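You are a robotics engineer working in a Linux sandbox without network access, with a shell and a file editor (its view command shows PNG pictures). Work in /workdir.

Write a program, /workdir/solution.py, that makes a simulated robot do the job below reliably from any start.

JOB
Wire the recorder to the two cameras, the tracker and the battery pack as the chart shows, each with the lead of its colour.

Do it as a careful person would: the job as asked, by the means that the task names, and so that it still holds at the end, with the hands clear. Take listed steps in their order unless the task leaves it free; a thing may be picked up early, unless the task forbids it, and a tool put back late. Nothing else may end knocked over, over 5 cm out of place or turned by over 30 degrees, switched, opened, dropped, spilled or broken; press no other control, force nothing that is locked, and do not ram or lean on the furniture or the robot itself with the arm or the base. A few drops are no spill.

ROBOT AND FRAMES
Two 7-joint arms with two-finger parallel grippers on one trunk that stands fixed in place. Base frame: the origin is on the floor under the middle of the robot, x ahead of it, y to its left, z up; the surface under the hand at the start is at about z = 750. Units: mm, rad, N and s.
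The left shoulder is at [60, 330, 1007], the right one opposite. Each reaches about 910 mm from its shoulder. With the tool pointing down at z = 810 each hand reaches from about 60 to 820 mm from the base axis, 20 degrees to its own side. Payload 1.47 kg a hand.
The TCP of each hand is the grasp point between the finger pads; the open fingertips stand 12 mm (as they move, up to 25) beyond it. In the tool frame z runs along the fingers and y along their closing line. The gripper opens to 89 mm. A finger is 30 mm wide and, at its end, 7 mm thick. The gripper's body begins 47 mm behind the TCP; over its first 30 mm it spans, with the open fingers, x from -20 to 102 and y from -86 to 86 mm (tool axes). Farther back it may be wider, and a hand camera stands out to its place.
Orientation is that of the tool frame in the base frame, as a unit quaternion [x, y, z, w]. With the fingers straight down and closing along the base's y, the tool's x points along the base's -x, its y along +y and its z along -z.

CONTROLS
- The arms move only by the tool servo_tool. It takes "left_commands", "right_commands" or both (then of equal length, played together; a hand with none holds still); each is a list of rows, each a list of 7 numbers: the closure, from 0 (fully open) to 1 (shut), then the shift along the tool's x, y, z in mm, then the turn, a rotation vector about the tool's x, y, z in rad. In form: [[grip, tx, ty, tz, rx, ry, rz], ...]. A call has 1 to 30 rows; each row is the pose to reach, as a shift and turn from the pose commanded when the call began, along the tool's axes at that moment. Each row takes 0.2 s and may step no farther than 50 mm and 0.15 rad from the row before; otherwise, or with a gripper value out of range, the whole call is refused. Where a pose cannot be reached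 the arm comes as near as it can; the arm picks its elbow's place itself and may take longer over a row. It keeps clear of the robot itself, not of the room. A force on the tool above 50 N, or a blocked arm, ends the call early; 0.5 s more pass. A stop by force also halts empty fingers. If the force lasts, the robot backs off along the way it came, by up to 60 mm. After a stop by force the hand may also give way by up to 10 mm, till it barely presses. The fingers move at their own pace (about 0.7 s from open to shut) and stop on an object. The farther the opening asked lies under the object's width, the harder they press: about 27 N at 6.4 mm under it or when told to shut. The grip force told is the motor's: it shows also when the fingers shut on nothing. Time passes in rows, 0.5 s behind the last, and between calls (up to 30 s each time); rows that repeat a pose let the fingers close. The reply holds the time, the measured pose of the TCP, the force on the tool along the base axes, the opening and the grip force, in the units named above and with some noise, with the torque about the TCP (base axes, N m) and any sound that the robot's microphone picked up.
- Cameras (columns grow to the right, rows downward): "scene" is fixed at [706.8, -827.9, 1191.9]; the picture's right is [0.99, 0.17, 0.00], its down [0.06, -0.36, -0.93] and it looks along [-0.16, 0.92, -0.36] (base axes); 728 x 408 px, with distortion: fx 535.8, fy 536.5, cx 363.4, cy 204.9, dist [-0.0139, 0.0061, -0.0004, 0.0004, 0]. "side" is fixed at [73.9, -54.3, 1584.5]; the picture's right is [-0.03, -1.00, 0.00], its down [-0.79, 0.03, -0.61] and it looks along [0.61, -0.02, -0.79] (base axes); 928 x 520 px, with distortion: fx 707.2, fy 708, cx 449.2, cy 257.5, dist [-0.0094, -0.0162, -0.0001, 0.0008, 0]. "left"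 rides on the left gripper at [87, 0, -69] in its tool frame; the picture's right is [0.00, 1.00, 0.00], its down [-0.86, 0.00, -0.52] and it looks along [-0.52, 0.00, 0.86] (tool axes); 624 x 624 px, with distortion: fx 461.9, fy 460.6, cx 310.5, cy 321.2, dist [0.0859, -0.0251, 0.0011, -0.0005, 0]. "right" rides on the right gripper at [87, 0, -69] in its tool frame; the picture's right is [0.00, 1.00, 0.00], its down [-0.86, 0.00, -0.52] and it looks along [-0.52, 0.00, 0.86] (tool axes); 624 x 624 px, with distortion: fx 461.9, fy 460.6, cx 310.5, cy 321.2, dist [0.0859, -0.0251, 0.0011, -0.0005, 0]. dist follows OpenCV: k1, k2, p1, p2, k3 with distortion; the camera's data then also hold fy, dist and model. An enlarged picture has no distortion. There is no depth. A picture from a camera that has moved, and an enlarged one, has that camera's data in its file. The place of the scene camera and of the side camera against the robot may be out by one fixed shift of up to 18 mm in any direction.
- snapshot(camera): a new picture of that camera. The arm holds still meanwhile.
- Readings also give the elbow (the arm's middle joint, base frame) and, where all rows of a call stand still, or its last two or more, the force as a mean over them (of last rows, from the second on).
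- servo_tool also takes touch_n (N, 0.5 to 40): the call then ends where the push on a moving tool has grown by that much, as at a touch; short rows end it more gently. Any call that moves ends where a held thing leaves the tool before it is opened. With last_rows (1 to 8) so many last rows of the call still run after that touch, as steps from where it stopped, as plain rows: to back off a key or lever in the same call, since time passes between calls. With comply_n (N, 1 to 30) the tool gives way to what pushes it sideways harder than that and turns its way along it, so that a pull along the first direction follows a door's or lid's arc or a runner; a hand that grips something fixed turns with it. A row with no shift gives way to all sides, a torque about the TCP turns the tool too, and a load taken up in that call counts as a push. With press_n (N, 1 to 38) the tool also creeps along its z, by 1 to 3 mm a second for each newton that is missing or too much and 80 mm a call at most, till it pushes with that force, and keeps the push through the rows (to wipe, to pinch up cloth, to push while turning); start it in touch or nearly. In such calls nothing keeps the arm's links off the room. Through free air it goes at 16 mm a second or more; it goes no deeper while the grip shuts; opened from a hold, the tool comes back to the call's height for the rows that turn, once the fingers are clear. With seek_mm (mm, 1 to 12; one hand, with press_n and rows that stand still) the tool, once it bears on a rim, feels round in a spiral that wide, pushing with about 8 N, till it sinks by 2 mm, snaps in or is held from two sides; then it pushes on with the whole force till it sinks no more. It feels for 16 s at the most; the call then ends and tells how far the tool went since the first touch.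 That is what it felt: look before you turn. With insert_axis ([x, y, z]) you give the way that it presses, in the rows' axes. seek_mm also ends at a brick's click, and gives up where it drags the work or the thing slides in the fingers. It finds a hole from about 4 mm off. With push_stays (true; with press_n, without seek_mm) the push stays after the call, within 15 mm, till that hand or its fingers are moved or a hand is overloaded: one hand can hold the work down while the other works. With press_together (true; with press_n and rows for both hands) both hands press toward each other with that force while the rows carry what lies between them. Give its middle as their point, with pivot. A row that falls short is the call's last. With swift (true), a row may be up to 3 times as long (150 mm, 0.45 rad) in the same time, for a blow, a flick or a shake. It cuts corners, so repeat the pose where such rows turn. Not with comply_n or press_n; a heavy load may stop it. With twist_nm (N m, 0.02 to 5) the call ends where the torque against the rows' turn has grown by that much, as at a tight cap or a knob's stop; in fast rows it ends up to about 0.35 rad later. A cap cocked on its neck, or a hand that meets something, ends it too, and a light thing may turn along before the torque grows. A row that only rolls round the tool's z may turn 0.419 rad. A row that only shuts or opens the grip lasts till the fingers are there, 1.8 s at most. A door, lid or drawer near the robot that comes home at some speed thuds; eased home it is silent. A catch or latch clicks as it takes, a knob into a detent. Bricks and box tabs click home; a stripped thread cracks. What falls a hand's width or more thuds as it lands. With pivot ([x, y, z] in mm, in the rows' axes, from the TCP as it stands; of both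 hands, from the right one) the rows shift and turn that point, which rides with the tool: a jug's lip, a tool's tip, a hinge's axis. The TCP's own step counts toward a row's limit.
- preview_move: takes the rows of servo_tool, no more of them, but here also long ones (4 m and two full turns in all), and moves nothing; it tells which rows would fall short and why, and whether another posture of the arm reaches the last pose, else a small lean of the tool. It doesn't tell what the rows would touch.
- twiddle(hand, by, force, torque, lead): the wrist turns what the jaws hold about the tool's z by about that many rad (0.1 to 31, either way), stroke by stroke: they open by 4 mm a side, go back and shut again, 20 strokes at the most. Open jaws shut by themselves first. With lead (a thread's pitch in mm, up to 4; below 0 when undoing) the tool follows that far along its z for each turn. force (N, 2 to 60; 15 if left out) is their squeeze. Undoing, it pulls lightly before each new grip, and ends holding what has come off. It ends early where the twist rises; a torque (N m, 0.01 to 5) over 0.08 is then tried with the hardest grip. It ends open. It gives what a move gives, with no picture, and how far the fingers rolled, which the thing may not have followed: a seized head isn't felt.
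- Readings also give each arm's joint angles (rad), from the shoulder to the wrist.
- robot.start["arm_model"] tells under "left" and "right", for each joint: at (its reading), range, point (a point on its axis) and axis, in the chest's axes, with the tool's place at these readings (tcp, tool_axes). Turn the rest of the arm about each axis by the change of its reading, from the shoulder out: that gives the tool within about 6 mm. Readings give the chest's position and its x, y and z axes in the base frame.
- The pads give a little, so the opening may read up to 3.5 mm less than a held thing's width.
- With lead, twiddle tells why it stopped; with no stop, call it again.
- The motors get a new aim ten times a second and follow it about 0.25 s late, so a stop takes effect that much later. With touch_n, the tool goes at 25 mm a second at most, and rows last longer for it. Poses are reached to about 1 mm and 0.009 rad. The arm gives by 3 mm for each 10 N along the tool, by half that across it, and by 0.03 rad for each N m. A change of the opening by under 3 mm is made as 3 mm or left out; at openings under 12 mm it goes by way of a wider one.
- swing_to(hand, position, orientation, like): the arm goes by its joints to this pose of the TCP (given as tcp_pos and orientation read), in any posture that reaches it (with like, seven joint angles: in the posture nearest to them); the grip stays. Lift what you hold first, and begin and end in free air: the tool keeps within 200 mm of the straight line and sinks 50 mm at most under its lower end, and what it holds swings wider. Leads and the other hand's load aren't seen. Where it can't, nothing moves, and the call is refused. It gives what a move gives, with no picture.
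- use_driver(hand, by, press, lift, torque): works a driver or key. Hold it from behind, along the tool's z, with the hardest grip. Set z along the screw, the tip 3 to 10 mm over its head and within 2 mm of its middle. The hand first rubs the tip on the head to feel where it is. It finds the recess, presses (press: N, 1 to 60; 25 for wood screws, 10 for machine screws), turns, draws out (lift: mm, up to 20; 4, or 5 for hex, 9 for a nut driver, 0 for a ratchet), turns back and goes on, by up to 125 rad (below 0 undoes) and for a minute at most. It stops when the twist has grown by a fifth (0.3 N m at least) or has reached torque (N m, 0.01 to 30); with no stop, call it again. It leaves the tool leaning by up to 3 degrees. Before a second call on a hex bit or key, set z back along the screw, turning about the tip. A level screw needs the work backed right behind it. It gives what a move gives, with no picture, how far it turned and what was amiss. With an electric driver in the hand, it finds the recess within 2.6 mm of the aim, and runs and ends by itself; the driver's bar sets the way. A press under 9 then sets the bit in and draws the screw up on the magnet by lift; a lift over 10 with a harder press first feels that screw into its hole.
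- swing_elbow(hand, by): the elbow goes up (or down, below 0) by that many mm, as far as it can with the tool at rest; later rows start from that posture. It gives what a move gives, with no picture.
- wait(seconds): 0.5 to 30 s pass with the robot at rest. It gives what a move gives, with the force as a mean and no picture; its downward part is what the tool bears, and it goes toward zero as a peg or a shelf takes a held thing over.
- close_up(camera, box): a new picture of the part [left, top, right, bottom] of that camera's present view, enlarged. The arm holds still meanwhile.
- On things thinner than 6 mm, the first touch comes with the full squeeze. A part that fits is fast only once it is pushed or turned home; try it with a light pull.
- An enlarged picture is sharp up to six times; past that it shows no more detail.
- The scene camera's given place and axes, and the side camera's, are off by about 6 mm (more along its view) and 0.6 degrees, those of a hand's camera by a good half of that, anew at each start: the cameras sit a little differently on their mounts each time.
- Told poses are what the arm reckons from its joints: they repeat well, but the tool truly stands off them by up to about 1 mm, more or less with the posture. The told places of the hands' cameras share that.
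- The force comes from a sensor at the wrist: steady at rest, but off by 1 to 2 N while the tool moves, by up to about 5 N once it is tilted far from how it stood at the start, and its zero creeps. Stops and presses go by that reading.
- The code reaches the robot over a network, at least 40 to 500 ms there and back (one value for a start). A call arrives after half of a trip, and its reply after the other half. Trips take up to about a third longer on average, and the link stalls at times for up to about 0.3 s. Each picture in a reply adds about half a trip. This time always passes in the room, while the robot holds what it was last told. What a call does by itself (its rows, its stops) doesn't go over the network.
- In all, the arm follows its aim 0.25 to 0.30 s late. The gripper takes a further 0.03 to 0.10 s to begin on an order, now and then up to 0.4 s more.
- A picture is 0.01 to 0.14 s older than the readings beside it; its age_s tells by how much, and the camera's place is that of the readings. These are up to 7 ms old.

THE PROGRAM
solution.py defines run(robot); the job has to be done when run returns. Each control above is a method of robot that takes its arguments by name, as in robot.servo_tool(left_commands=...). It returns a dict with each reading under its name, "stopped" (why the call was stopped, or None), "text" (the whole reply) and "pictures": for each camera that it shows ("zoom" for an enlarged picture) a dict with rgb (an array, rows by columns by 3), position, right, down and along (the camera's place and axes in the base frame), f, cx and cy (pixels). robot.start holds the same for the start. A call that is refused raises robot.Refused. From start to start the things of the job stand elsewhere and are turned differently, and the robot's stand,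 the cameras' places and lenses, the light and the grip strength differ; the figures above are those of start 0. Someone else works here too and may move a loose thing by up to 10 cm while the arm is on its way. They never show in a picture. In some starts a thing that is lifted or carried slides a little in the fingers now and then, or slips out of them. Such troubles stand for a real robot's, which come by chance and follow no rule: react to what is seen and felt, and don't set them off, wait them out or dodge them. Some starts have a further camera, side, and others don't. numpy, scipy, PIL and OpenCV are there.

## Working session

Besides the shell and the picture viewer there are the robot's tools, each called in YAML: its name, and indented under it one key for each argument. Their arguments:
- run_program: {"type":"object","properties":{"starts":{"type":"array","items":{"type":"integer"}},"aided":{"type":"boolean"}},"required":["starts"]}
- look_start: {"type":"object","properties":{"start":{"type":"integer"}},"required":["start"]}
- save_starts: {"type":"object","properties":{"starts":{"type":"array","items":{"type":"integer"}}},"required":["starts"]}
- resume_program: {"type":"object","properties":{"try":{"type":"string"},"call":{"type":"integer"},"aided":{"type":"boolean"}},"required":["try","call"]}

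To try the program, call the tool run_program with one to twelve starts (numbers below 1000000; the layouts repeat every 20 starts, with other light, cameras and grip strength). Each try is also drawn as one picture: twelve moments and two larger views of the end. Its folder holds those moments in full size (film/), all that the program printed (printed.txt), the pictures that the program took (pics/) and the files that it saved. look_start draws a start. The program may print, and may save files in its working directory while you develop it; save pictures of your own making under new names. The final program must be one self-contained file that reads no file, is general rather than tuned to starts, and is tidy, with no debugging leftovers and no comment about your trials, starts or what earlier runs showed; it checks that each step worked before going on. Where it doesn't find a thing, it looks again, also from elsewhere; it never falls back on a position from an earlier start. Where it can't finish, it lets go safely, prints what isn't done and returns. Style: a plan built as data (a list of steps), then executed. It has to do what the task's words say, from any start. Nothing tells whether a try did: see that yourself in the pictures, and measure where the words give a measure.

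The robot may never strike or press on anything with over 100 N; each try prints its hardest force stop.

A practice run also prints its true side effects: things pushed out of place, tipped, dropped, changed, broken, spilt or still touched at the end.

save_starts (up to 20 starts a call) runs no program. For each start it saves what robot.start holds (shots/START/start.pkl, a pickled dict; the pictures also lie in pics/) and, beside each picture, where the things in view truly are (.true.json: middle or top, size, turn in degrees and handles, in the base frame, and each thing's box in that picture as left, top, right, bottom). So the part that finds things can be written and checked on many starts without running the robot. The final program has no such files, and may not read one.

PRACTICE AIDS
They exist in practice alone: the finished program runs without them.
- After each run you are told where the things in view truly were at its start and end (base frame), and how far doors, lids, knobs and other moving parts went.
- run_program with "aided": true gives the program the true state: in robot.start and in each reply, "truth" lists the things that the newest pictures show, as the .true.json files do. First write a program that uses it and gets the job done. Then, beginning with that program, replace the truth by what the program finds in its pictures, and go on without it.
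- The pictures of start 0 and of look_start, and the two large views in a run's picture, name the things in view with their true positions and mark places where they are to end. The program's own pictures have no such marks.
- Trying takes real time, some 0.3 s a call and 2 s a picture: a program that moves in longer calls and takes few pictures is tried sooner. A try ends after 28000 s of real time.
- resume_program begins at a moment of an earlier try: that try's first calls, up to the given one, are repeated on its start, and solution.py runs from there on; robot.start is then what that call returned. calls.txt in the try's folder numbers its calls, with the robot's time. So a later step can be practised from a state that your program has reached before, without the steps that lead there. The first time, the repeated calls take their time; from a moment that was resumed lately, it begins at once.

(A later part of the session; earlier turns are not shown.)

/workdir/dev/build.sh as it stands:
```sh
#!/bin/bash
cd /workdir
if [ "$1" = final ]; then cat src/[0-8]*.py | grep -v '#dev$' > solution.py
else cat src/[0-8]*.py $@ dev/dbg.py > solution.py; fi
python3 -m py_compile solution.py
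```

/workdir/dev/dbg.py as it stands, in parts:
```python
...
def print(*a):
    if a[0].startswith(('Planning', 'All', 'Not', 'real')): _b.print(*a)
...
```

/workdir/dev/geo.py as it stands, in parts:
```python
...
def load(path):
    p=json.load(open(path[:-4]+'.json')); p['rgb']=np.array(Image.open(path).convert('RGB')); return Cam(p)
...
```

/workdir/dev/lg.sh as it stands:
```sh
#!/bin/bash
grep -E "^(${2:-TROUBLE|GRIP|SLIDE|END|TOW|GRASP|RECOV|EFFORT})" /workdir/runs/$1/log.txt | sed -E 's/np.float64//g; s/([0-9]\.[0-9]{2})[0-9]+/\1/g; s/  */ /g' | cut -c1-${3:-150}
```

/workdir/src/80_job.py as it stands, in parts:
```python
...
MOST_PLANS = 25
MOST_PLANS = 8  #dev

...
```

View /workdir/runs/027_start209/film.png

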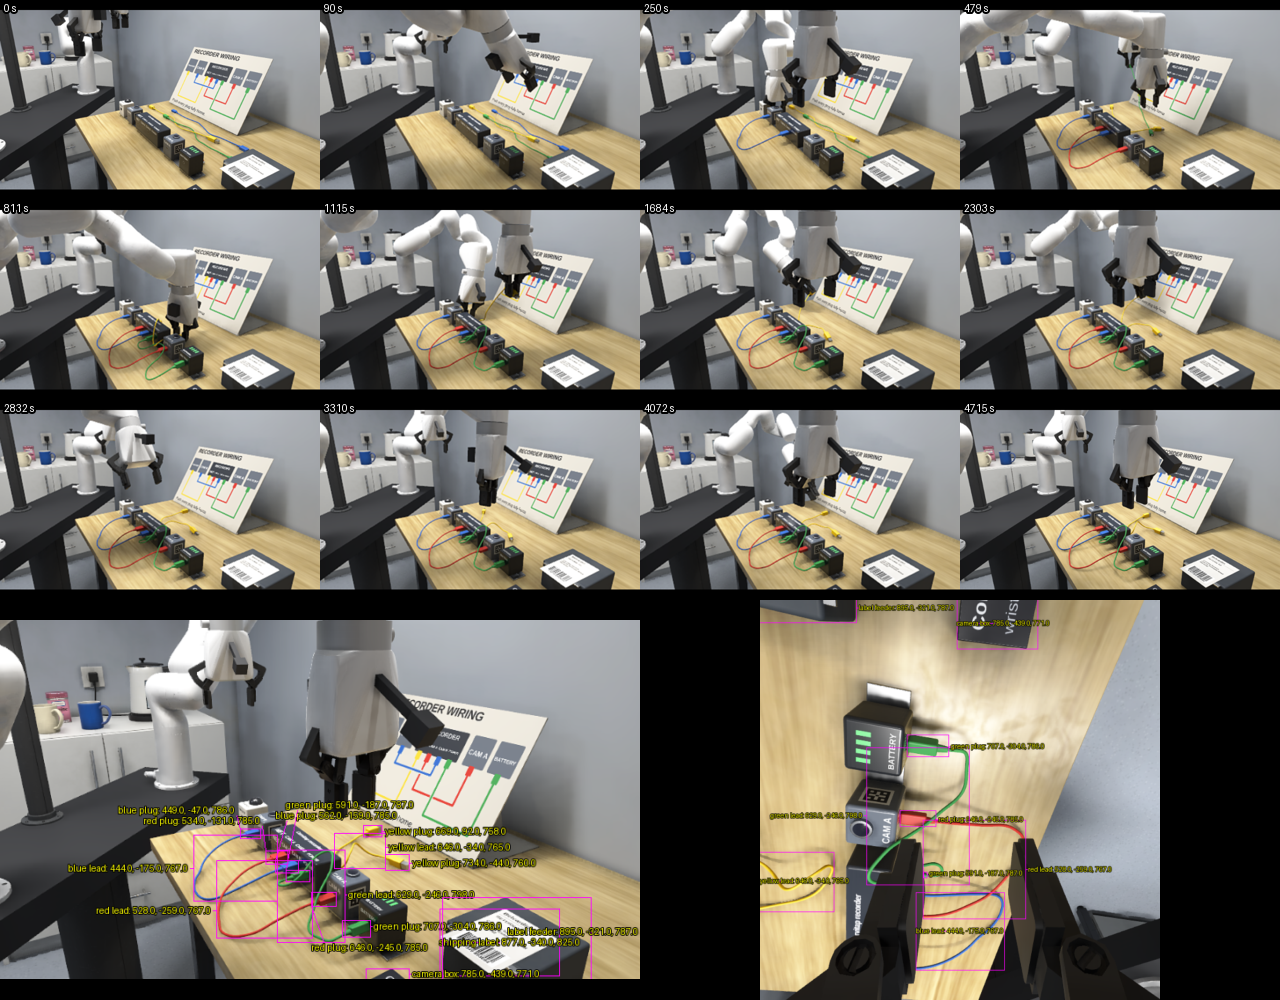

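```bash
cd /workdir; cat dev/mont.py; ls runs/027_start209/pics | grep png | head -n 130 | tr '\n' ' '; grep -nE "snapshot|close_up" runs/027_start209/calls.txt | sed -n 1,90p | cut -d: -f2 | tr '\n' ';'
```

```text
import sys,numpy as np,cv2
from PIL import Image
def mont(files,out,cols=3,size=None):
    ims=[]
    for f in files:
        im=np.array(Image.open(f).convert('RGB')) if isinstance(f,str) else f.copy()
        if size: im=cv2.resize(im,(size,int(size*im.shape[0]/im.shape[1])),interpolation=cv2.INTER_AREA if size<im.shape[1] else cv2.INTER_CUBIC)
        if isinstance(f,str): cv2.putText(im,f.split('/')[-1][:-4],(5,18),0,0.55,(255,0,255),2)
        ims.append(im)
    h=max(i.shape[0] for i in ims); w=max(i.shape[1] for i in ims)
    rows=-(-len(ims)//cols); M=np.zeros((rows*h,cols*w,3),np.uint8)
    for k,im in enumerate(ims):
        M[k//cols*h:k//cols*h+im.shape[0],k%cols*w:k%cols*w+im.shape[1]]=im
    Image.fromarray(M).save(out)
if __name__=='__main__':
    mont(sys.argv[4:],sys.argv[1],int(sys.argv[2]),int(sys.argv[3]) or None)
000_left.png 000_right.png 000_scene.png 000_side.png 008_right.png 013_right.png 017_right.png 020_right.png 025_left.png 029_left.png 032_left.png 036_left.png 040_left.png 044_left.png 049_left.png 054_right.png 058_right.png 064_left.png 073_zoom.png 080_right.png 084_right.png 092_zoom.png 1000_left.png 100_zoom.png 1015_left.png 1030_left.png 1047_left.png 1065_left.png 1069_left.png 1074_right.png 1077_right.png 1083_left.png 1098_left.png 1113_left.png 1128_left.png 1144_left.png 1163_left.png 1167_left.png 1172_right.png 1175_right.png 1180_left.png 1196_left.png 1211_left.png 1227_left.png 123_zoom.png 1242_left.png 1262_left.png 1266_left.png 1270_right.png 1273_right.png 1278_right.png 1286_zoom.png 1295_right.png 1311_right.png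 1316_left.png 1320_left.png 1325_right.png 1328_right.png 1333_left.png 1348_left.png 1365_left.png 1381_left.png 1396_left.png 1414_left.png 1418_left.png 1422_right.png 1425_right.png 1432_left.png 1447_left.png 1463_left.png 1478_left.png 1493_left.png 149_left.png 1512_left.png 1516_left.png 1520_right.png 1523_right.png 1528_left.png 153_left.png 1543_left.png 1558_left.png 1574_left.png 1589_left.png 1607_left.png 160_right.png 1611_left.png 1615_right.png 1618_right.png 1623_left.png 1638_left.png 163_right.png 1654_left.png 1669_left.png 1684_left.png 1702_left.png 1706_left.png 1710_right.png 1713_right.png 1718_left.png 1734_left.png 1749_left.png 1765_left.png 1781_left.png 1800_left.png 1804_left.png 1810_right.png 1813_right.png 1818_left.png 1833_left.png 1848_left.png 184_left.png 1863_left.png 1878_left.png 188_left.png 1898_left.png 1902_left.png 1907_right.png 1910_right.png 1916_right.png 1925_zoom.png 1935_left.png 1938_left.png 1941_left.png 194_right.png 1956_left.png 1971_left.png 1987_left.png 198_right.png 2002_left.png 2033_left.png 6 18.8 s snapshot;10 28.0 s snapshot;13 31.9 s snapshot;16 35.2 s snapshot;20 45.0 s snapshot;23 48.5 s snapshot;26 52.3 s snapshot;29 56.2 s snapshot;32 66.8 s snapshot;35 71.6 s snapshot;39 79.1 s snapshot;43 86.5 s snapshot;46 91.1 s snapshot;51 107.0 s snapshot;58 117.7 s close_up;64 130.1 s snapshot;67 134.1 s snapshot;74 146.5 s close_up;80 157.8 s close_up;101 180.8 s close_up;124 208.9 s snapshot;128 216.3 s snapshot;134 226.2 s snapshot;137 230.9 s snapshot;155 270.4 s snapshot;159 277.9 s snapshot;164 288.7 s snapshot;167 293.2 s snapshot;172 306.4 s snapshot;179 316.7 s close_up;185 326.6 s snapshot;188 329.6 s snapshot;196 341.2 s close_up;202 353.7 s close_up;224 377.7 s close_up;248 408.9 s snapshot;252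 416.3 s snapshot;258 428.5 s snapshot;261 433.0 s snapshot;266 446.5 s snapshot;274 458.2 s close_up;280 468.9 s snapshot;286 479.2 s snapshot;289 482.2 s snapshot;296 494.2 s close_up;302 509.1 s close_up;325 534.7 s close_up;511 713.7 s snapshot;515 722.1 s snapshot;521 735.0 s snapshot;524 739.8 s snapshot;530 754.7 s snapshot;537 766.6 s close_up;546 777.8 s snapshot;553 791.9 s close_up;562 803.1 s snapshot;570 816.4 s close_up;580 837.8 s snapshot;583 841.5 s snapshot;589 850.0 s snapshot;595 859.3 s snapshot;605 882.6 s snapshot;608 885.8 s snapshot;614 894.5 s snapshot;618 901.3 s snapshot;633 924.2 s snapshot;654 963.1 s snapshot;660 971.9 s snapshot;666 980.9 s snapshot;676 1003.8 s snapshot;679 1007.2 s snapshot;694 1031.6 s snapshot;709 1057.2 s snapshot;724 1082.6 s snapshot;739 1107.0 s snapshot;762 1150.3 s snapshot;780 1184.7 s snapshot;784 1192.7 s snapshot;790 1204.4 s snapshot;793 1209.0 s snapshot;798 1222.2 s snapshot;813 1245.4 s snapshot;828 1269.0 s snapshot;844 1293.8 s snapshot;859 1318.8 s snapshot;878 1351.9 s snapshot;882 1359.7 s snapshot;886 1367.1 s snapshot;889 1371.6 s snapshot;908 1408.3 s snapshot;
```

```bash
cd /workdir; ls runs/027_start209/pics | grep png | sort -n | sed -n 30,75p | tr '\n' ' '; P=runs/027_start209/pics; python3 dev/mont.py v/a.png 4 400 $(ls $P | grep png | sort -n | sed -n '42,61p' | sed "s#^#$P/#")
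```

```text
188_left.png 194_right.png 198_right.png 203_left.png 211_zoom.png 218_right.png 221_right.png 229_zoom.png 236_zoom.png 259_zoom.png 285_left.png 289_left.png 295_right.png 299_right.png 304_left.png 313_zoom.png 319_right.png 326_right.png 329_right.png 336_zoom.png 343_zoom.png 367_zoom.png 558_left.png 562_left.png 569_right.png 572_right.png 578_right.png 585_zoom.png 595_right.png 602_zoom.png 611_right.png 620_zoom.png 630_left.png 633_left.png 639_left.png 646_left.png 656_left.png 659_left.png 665_left.png 670_left.png 685_left.png 707_left.png 713_left.png 719_left.png 730_left.png 733_left.png 
```

View /workdir/v/a.png

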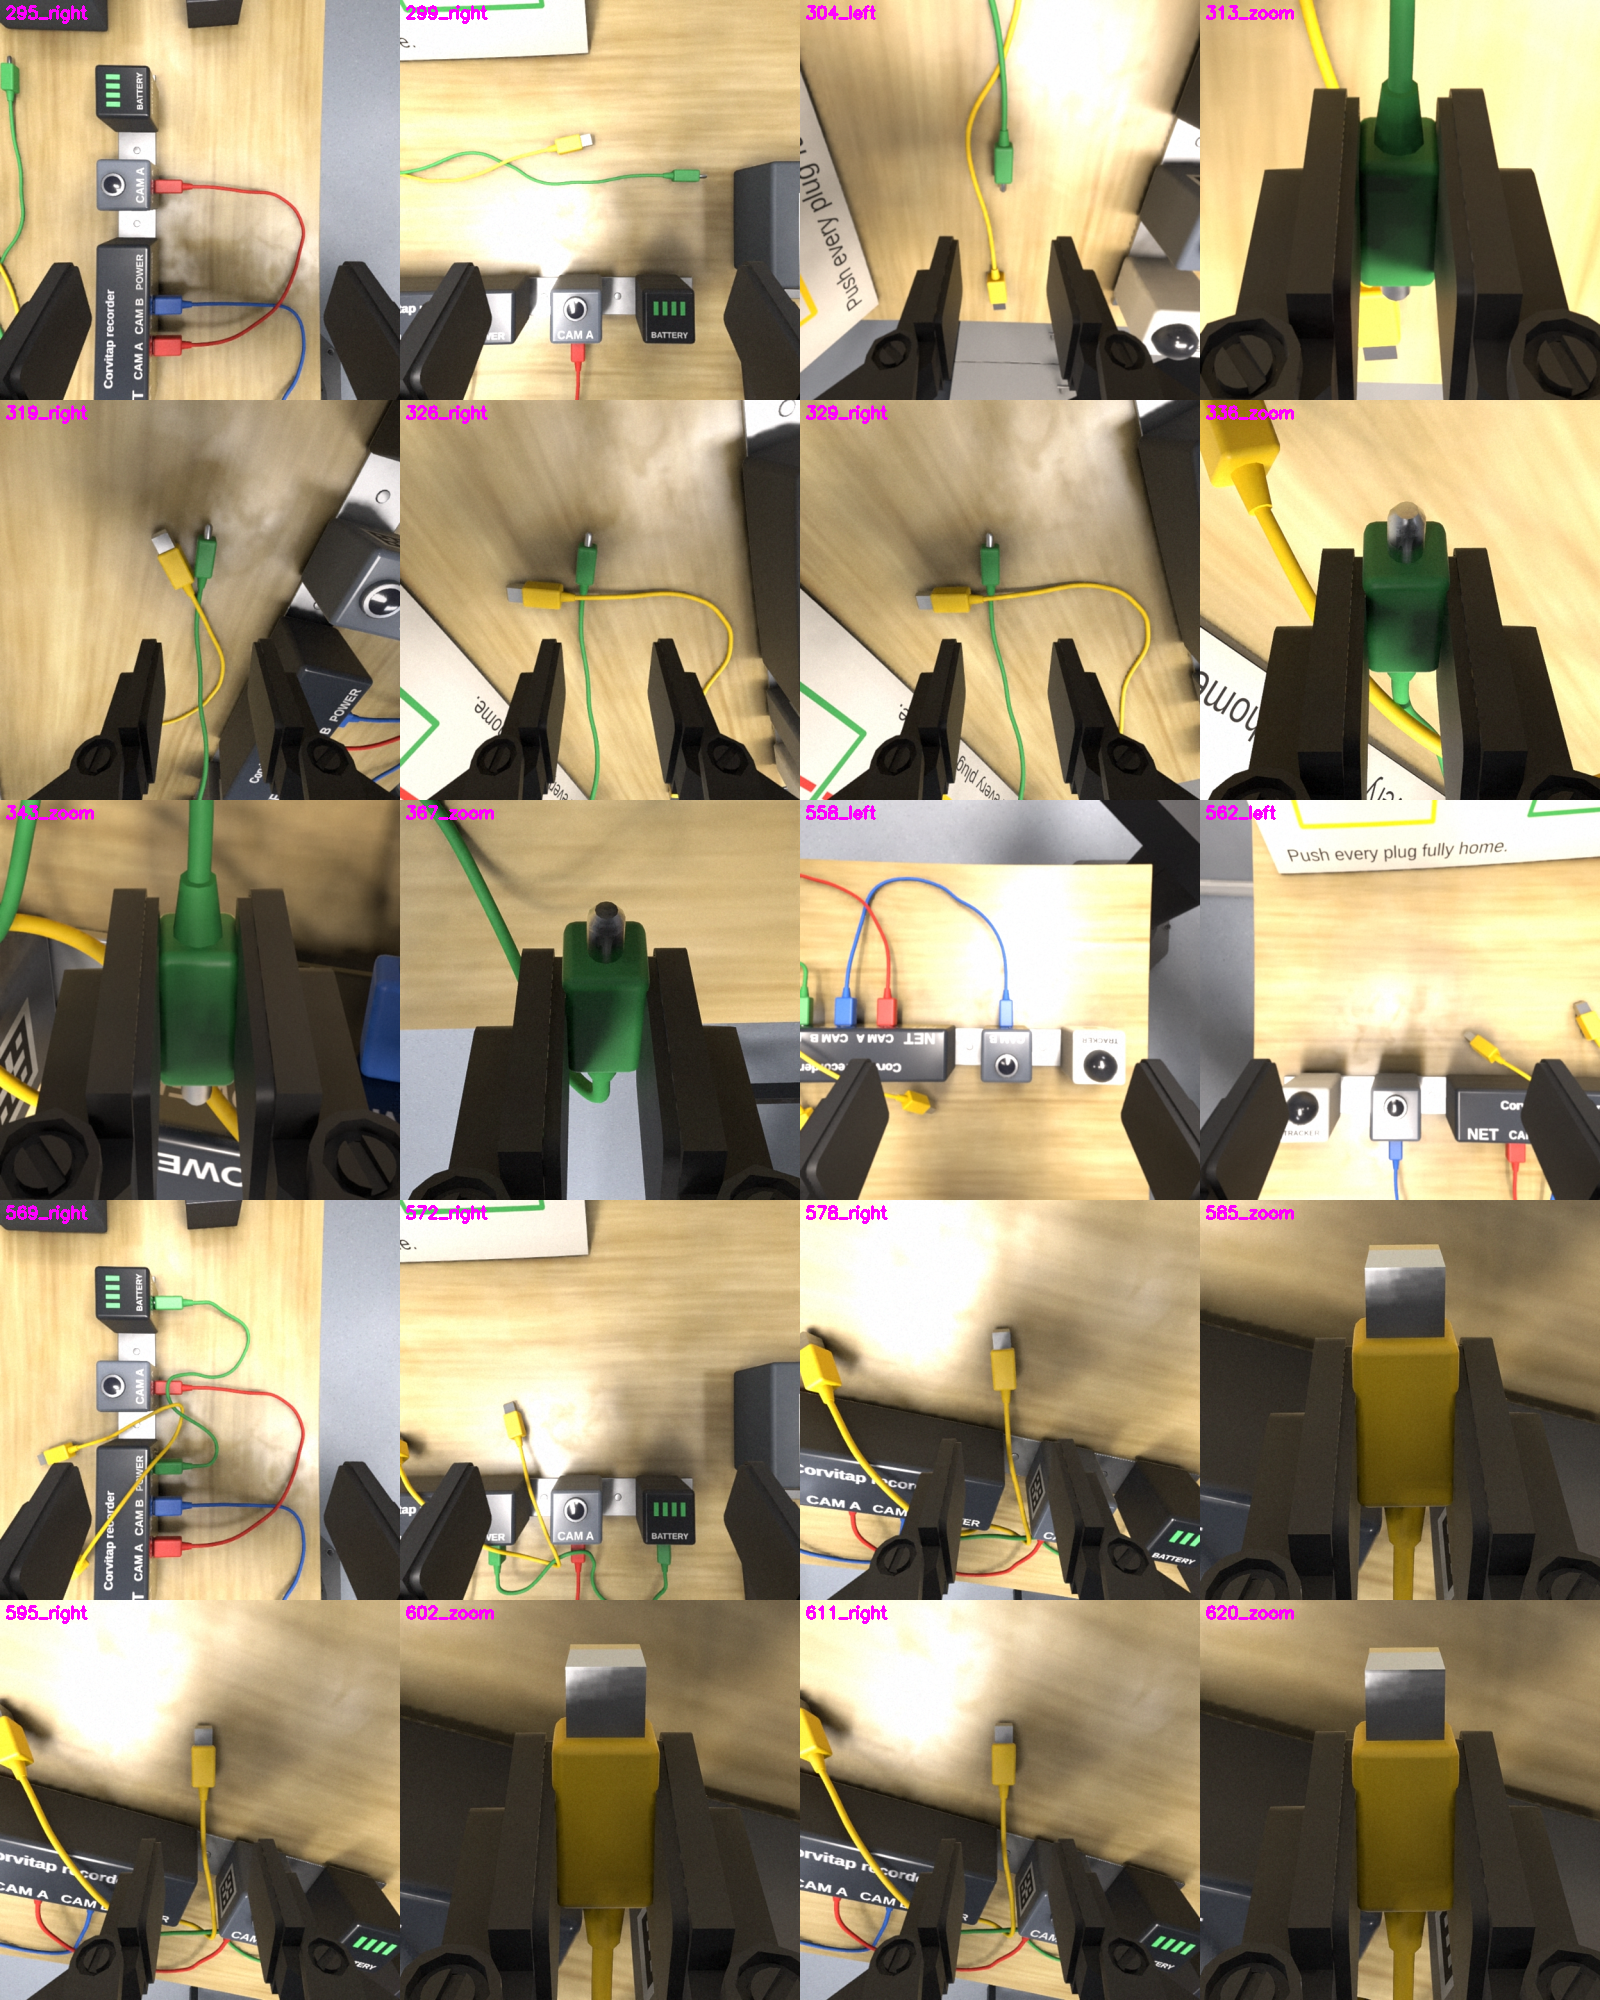

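```bash
cd /workdir; P=runs/027_start209/pics; python3 dev/mont.py v/a.png 5 320 $(ls $P | grep png | sort -n | sed -n '62,91p' | sed "s#^#$P/#")
```

```text
(no output)
```

View /workdir/v/a.png

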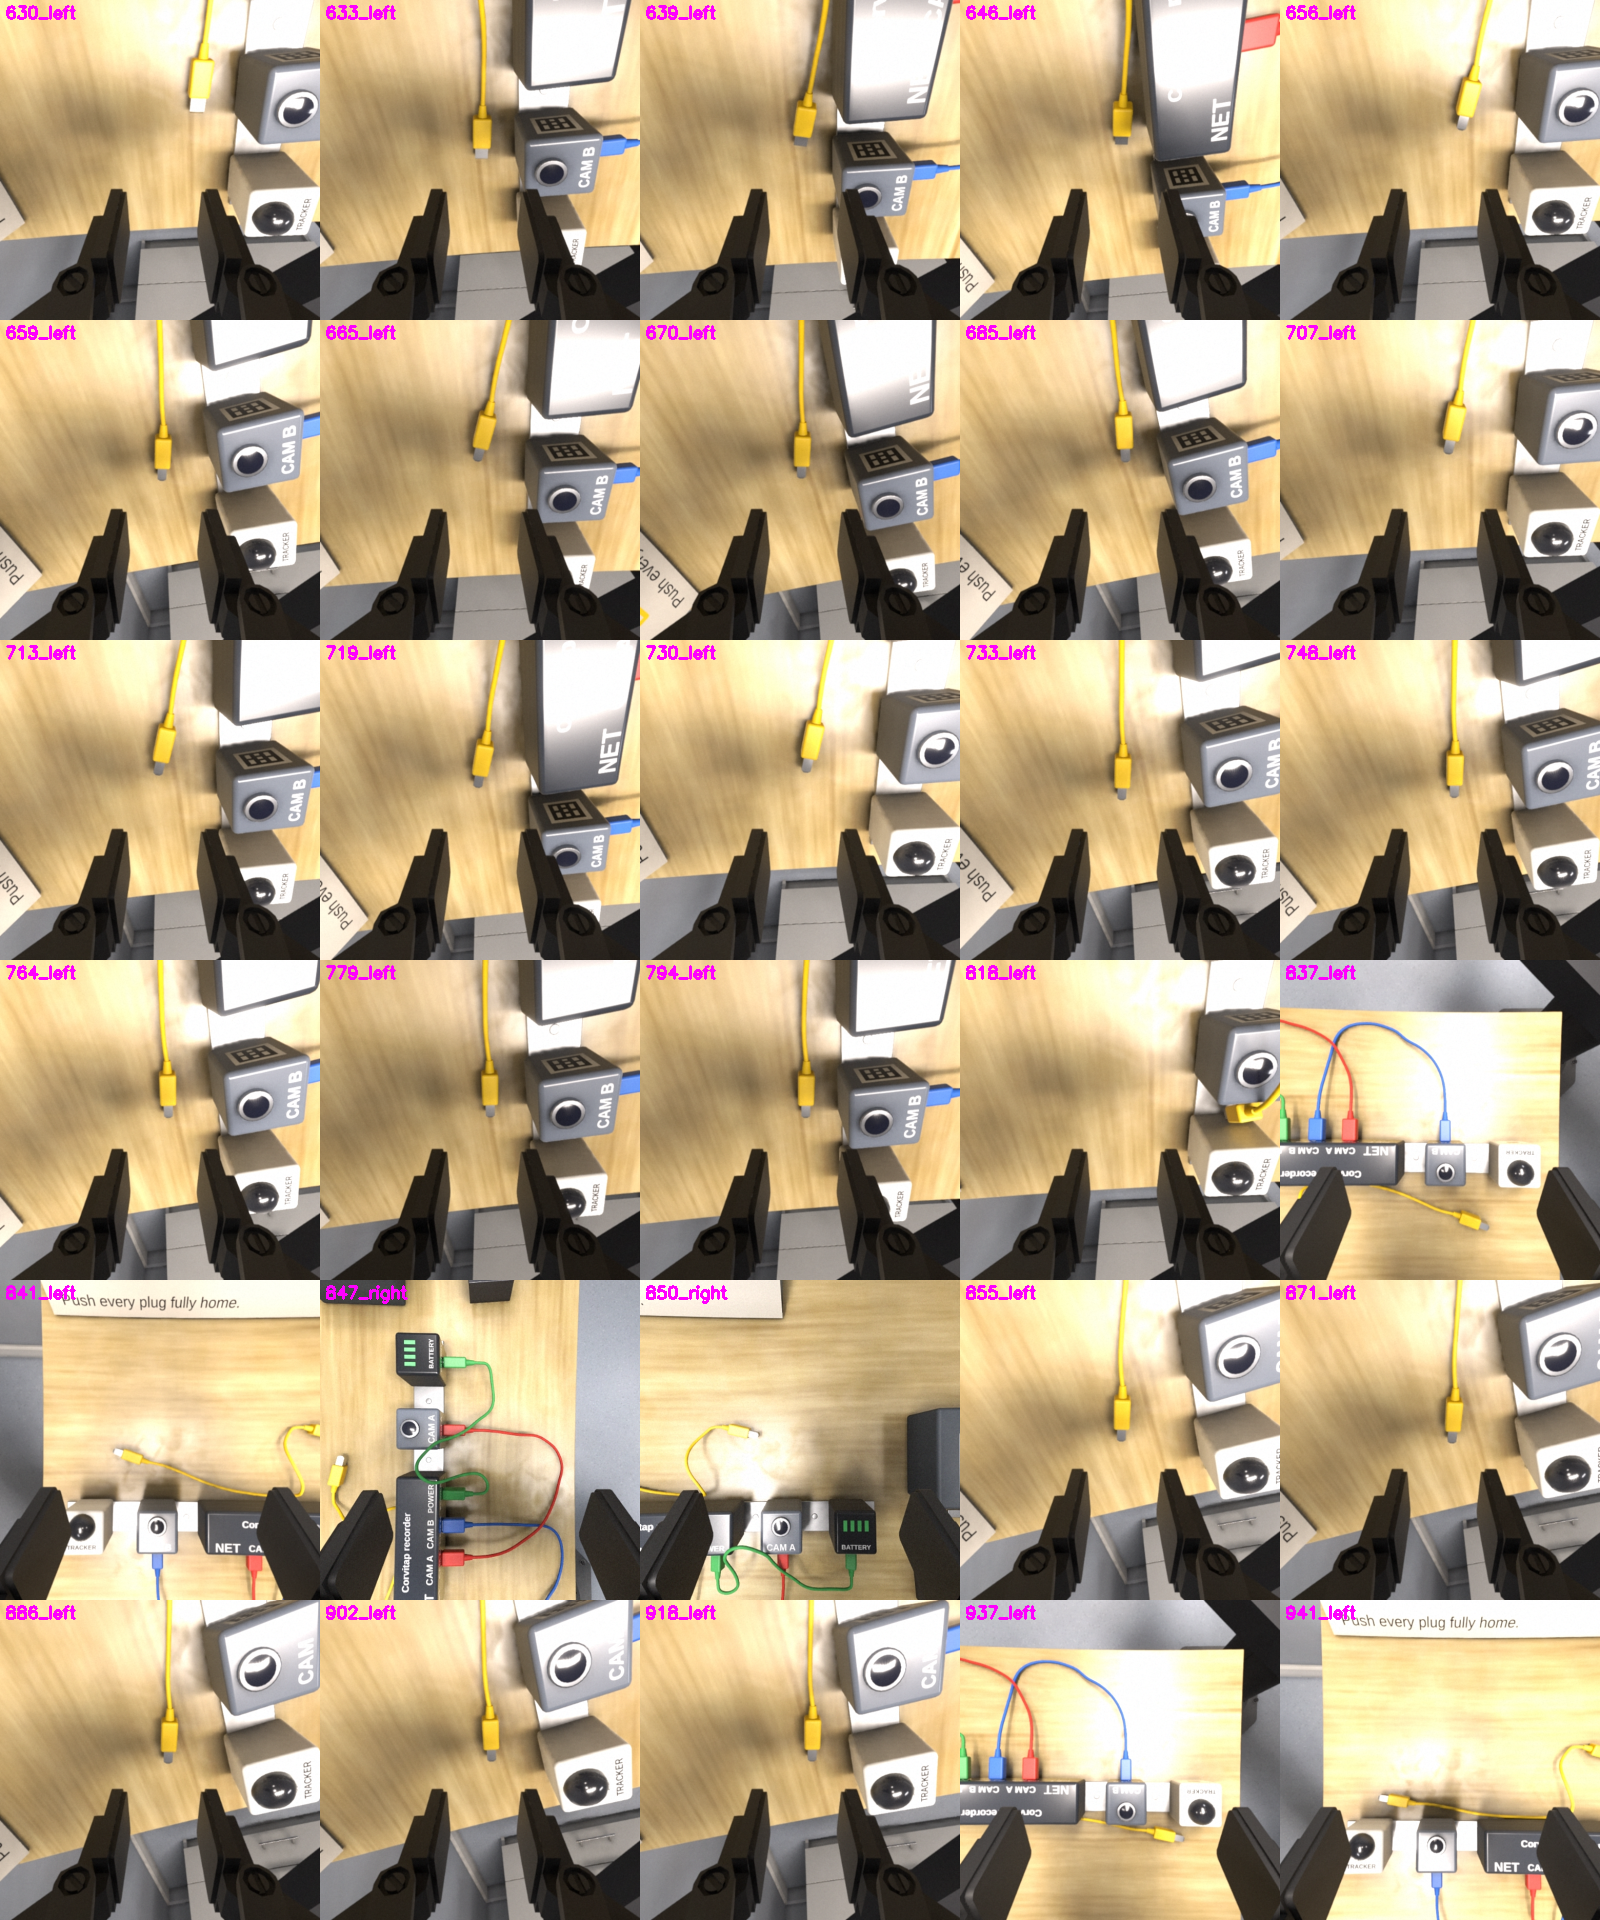

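```bash
cd /workdir; grep -H -E "^     T " runs/0*/log.txt | grep -oE "^[^:]*|[rgby] \[[-0-9. ]*\] [0-9]+ t[0-9]+" | awk '/^runs/{r=$0;next}{print r, $0}' | tr -d '[]' | awk '$5>33 && $5<38 && $4>-20 && $4<-12 && ($6<80 || $6>100) {print}' | awk '{print $1,$2,int($3),$6,$7}' | sort | uniq | head -n 30; python3 - <<'EOF'
import json,glob
f=sorted(glob.glob('/workdir/shots/100/pics/*.true.json'))[0]
d=json.load(open(f)); t=d['things'] if isinstance(d,dict) else d
for x in t:
    if 'plug' in x['name']: print(x); break
EOF
```

```text
runs/020_start29/log.txt g 284 270 t91
runs/020_start29/log.txt g 450 256 t90
{'name': 'yellow plug', 'centre': [783.0, -101.0, 757.0], 'size': [16.0, 14.0, 51.0], 'yaw': -126.0, 'tilt': 90, 'foot_top_z': [750.0, 764.0]}
```

save_starts:
  starts: [209]

```text
shots/209: start.pkl, pics/000_scene.true.json, pics/000_right.true.json, pics/000_left.true.json, pics/000_side.true.json
```

```bash
cd /workdir; cp solution.py dev/final_027.py; cp -r src dev/src_027; sed -i 's/^MOST_PLANS = 8  #dev/MOST_PLANS = 2  #dev/' src/80_job.py; dev/build.sh; sed -i 's/^MOST_PLANS = 2  #dev/MOST_PLANS = 8  #dev/' src/80_job.py; grep -n "MOST_PLANS =" solution.py
```

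```text
1199:MOST_PLANS = 25
1200:MOST_PLANS = 2  #dev
```

run_program:
  starts: [209]
  aided: true

```text
start 209: the program ran to its end; ended at 829 s after 506 calls; force stops 0; side effects: none; picture: runs/029_start209/film.png
truly, at the start (base frame, mm): yellow lead middle [639.0, 25.0, 753.0]; yellow plug middle [787.0, -89.0, 757.0], turned -122.0 degrees; yellow plug middle [497.0, 150.0, 757.0], turned 53.0 degrees; red lead middle [613.0, -93.0, 752.0]; red plug middle [473.0, 36.0, 755.0], turned 47.0 degrees; red plug middle [753.0, -221.0, 755.0], turned -133.0 degrees; blue lead middle [749.0, 3.0, 752.0]; blue plug middle [889.0, -126.0, 755.0], turned -133.0 degrees; blue plug middle [610.0, 132.0, 755.0], turned 47.0 degrees; green lead middle [722.0, -67.0, 753.0]; green plug middle [586.0, 61.0, 757.0], turned 46.0 degrees; green plug middle [852.0, -204.0, 756.0], turned -136.0 degrees
truly, at the end (base frame, mm): yellow lead middle [633.0, -54.0, 760.0]; yellow plug middle [696.0, -101.0, 758.0], turned -170.0 degrees; yellow plug middle [547.0, 33.0, 758.0], turned -110.0 degrees; red lead middle [530.0, -261.0, 767.0]; red plug middle [534.0, -131.0, 786.0], turned -44.0 degrees; red plug middle [646.0, -245.0, 786.0], turned -45.0 degrees; blue lead middle [444.0, -176.0, 766.0]; blue plug middle [562.0, -159.0, 785.0], turned -45.0 degrees; blue plug middle [449.0, -47.0, 785.0], turned -45.0 degrees; green lead middle [605.0, -295.0, 790.0]; green plug middle [576.0, -321.0, 756.0], turned 153.0 degrees; green plug middle [708.0, -304.0, 786.0], turned -44.0 degrees; shipping label middle [877.0, -340.0, 825.0], turned -45.0 degrees; camera box middle [785.0, -439.0, 771.0], turned -41.0 degrees; label feeder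 middle [895.0, -321.0, 787.0], turned -45.0 degrees
truly, parts that move: return carton left bottom flap turns from 90 (shut) to 0 (open) degrees: 0 at the start, 0 to 0 on the way, 0 at the end; return carton left wall turns from 90 (shut) to 0 (open) degrees: 2 at the start, 2 to 2 on the way, 2 at the end
Planning anew: the yellow plug slipped out of the right hand.
Planning anew: the yellow plug is not where it was.
Not done. Still empty: tracker, recorder NET
real 618 calls 506
```

```bash
cd /workdir; dev/lg.sh 029_start209 'STEP|TROUBLE|LEAD|EFFORT|SEEN|GRASP|GRIP|SLIDE|END|TOW|DRAG' 170 | sed -n '/lay the green/,$p' | head -n 70;  dev/lg.sh 029_start209 'LEAD|EFFORT' 170 | head -n 12; grep -n "heard: [^s]" runs/029_start209/log.txt | sed -E 's/ q\[[^]]*\] e\[[^]]*\]//g' | cut -c1-220
```

```text
STEP lay the green lead ready
STEP take one of its plugs
SEEN green barrel False [107.38 157.88 6.5 ] -178.13 0.08
GRASP [113.38 158.07 25.7 ] [-178.14 -0. 0. ] 24 -7.19
GRIP left barrel 13.1 [ 20.5 0. -19.37] 0.3 0.11 [ 0. 0.19 -0.17]
STEP take its other plug
TOW [482.89 159.25 6.5 ] [338. 120.42 6.5 ] 195
SEEN green barrel False [338.87 121.03 6.5 ] 8.17 0.07
TOW [338.87 121.03 6.5 ] [273.09 144.97 6.5 ] 160
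SEEN green barrel False [275.86 156.7 6.5 ] -25.94 0.08
SEEN green barrel False [275.83 156.77 6.5 ] -26.06 0.09
GRASP [266.91 158.91 27.55] [153.93 -8. 0. ] 20 2.8
GRIP right barrel 12.8 [-20.06 -0. -23.59] 2.3 0.11 [180. -8.09 0.32]
STEP carry it over the rail
STEP plug it into the recorder POWER socket
SLIDE left [ 0.48 -0.52 -0.55 -0.59 -0.44] 0.09 
END True True [284.62 5.69 36.3 ] [-1.83 1.14 1.8 ]
STEP plug it into the battery socket
SLIDE right [-2.03 0.39 -0.46 0.18 -0.67] 0.09 
END True True [449.89 8.71 35.81] [ 2.79 4.72 -3.2 ]
STEP check the sockets and look over the table
LEAD yellow [('network', array([274., 98., 7.]), 125, False, (0.19))] {}
STEP lay the yellow lead ready
STEP take one of its plugs
SEEN yellow network False [275.65 97.75 7. ] 132.58 0.14
GRASP [276.48 96.84 28.88] [-47.42 16. -0. ] 22 3.0
GRIP right network 16.0 [-18.45 0. -17.36] -22.8 0.43 [180. 15.85 -0.13]
SEEN yellow network False [276.8 115.54 7. ] 126.98 0.14
GRASP [281.31 109.55 25.7 ] [-53.02 -0. 0. ] 27 -8.1
GRIP right network 16.0 [-19.87 0. -18.27] -4.1 0.39 [180. -0.09 0.08]
SEEN yellow network False [277.89 113.68 7. ] 125.16 0.13
GRASP [282.21 107.55 25.7 ] [-54.83 -0. 0. ] 27 -8.1
GRIP right network 16.0 [-19.78 -0. -18.11] -6.3 0.44 [180. 0.38 0.28]
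STEP take its other plug
TROUBLE the yellow plug slipped out of the right hand
STEP look over the table
LEAD yellow [('network', array([131., 25., 7.]), 137, False, (0.25)), ('network', array([375., 132., 7.]), 71, False, (0.08))] {'green': 269, 'blue': 228}
EFFORT {'yellow': 80}
STEP lay the yellow lead ready
STEP take one of its plugs
SEEN yellow network False [375.45 133.76 7. ] 70.66 0.06
GRASP [372.01 123.96 27.55] [-109.34 -8. 0. ] 27 -3.3
GRIP right network 16.0 [-19.8 0. -23.4] 5.4 0.19 [180. -8.2 -0.31]
SEEN yellow network False [369.21 125.34 7. ] 84.13 0.13
GRASP [368.15 115.01 27.55] [-95.87 -8. 0. ] 27 -3.3
GRIP right network 16.0 [-19.65 0. -23.02] -1.9 0.36 [180. -8.06 -0.02]
STEP take its other plug
TOW [ 34. 115. 0.] [ 53.92 113.26 0. ] -5
SEEN yellow network True [ 78.98 117.39 8. ] -166.05 0.14
SEEN yellow network True [ 79.15 117. 8. ] -165.16 0.13
GRASP [ 86.4 118.92 25.7 ] [-165.17 -0. 0. ] 25 -7.5
TROUBLE the yellow plug is not where it was
LEAD red [('USB-A', array([44., 62., 6.]), -177, False, (0.12)), ('USB-C', array([426., 76., 5.]), 2, False, (0.08))] {}
LEAD green [('barrel', array([107., 158., 6.]), -179, False, (0.09)), ('barrel', array([483., 159., 6.]), -1, False, (0.08))] {'yellow': 281}
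LEAD blue [('USB-C', array([ 72., 225., 5.]), -178, False, (0.16)), ('USB-A', array([454., 240., 6.]), 3, False, (0.13))] {}
LEAD yellow [('network', array([-17., 159., 7.]), -173, False, (0.12)), ('network', array([354., 194., 7.]), 13, False, (0.09))] {'green': 168}
EFFORT {'red': 55, 'green': (16.65), 'blue': (28.46), 'yellow': (20.94)}
LEAD red [('USB-A', array([45., 62., 6.]), -177, False, (0.11)), ('USB-C', array([426., 76., 5.]), 2, False, (0.08))] {}
LEAD green [('barrel', array([108., 158., 6.]), -178, False, (0.09)), ('barrel', array([483., 159., 6.]), -1, False, (0.08))] {'yellow': 281}
LEAD yellow [('network', array([-17., 159., 7.]), -173, False, (0.12)), ('network', array([354., 194., 7.]), 13, False, (0.1))] {'green': 167}
LEAD red [('USB-A', array([ 44., 132., 6.]), 179, False, (0.07)), ('USB-C', array([422., 77., 5.]), -6, False, (0.08))] {}
LEAD green [('barrel', array([106., 158., 6.]), -178, False, (0.1)), ('barrel', array([483., 159., 6.]), -1, False, (0.09))] {'yellow': 281}
LEAD yellow [('network', array([-17., 159., 7.]), -173, False, (0.12)), ('network', array([354., 194., 7.]), 13, False, (0.1))] {'green': 166}
LEAD green [('barrel', array([107., 158., 6.]), -178, False, (0.09)), ('barrel', array([483., 159., 6.]), -1, False, (0.08))] {'yellow': 281}
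659:667s 416 try_move<move<let_hang  | R [280.8 108.3 297.7] [-122.5 -5.3 -12.1] F[-0.2 0.1 0.0] w0.0/23 || heard: thud / stopped in row 12 (right hand): the held thing left the tool; the commanded pose is now the measur
736:756s 466 try_move<move<let_hang  | R [366.6 105.1 440.3] [177.0 -14.9 -26.3] F[-0.0 0.1 -0.5] w16.0/27 || heard: pop, thud
```

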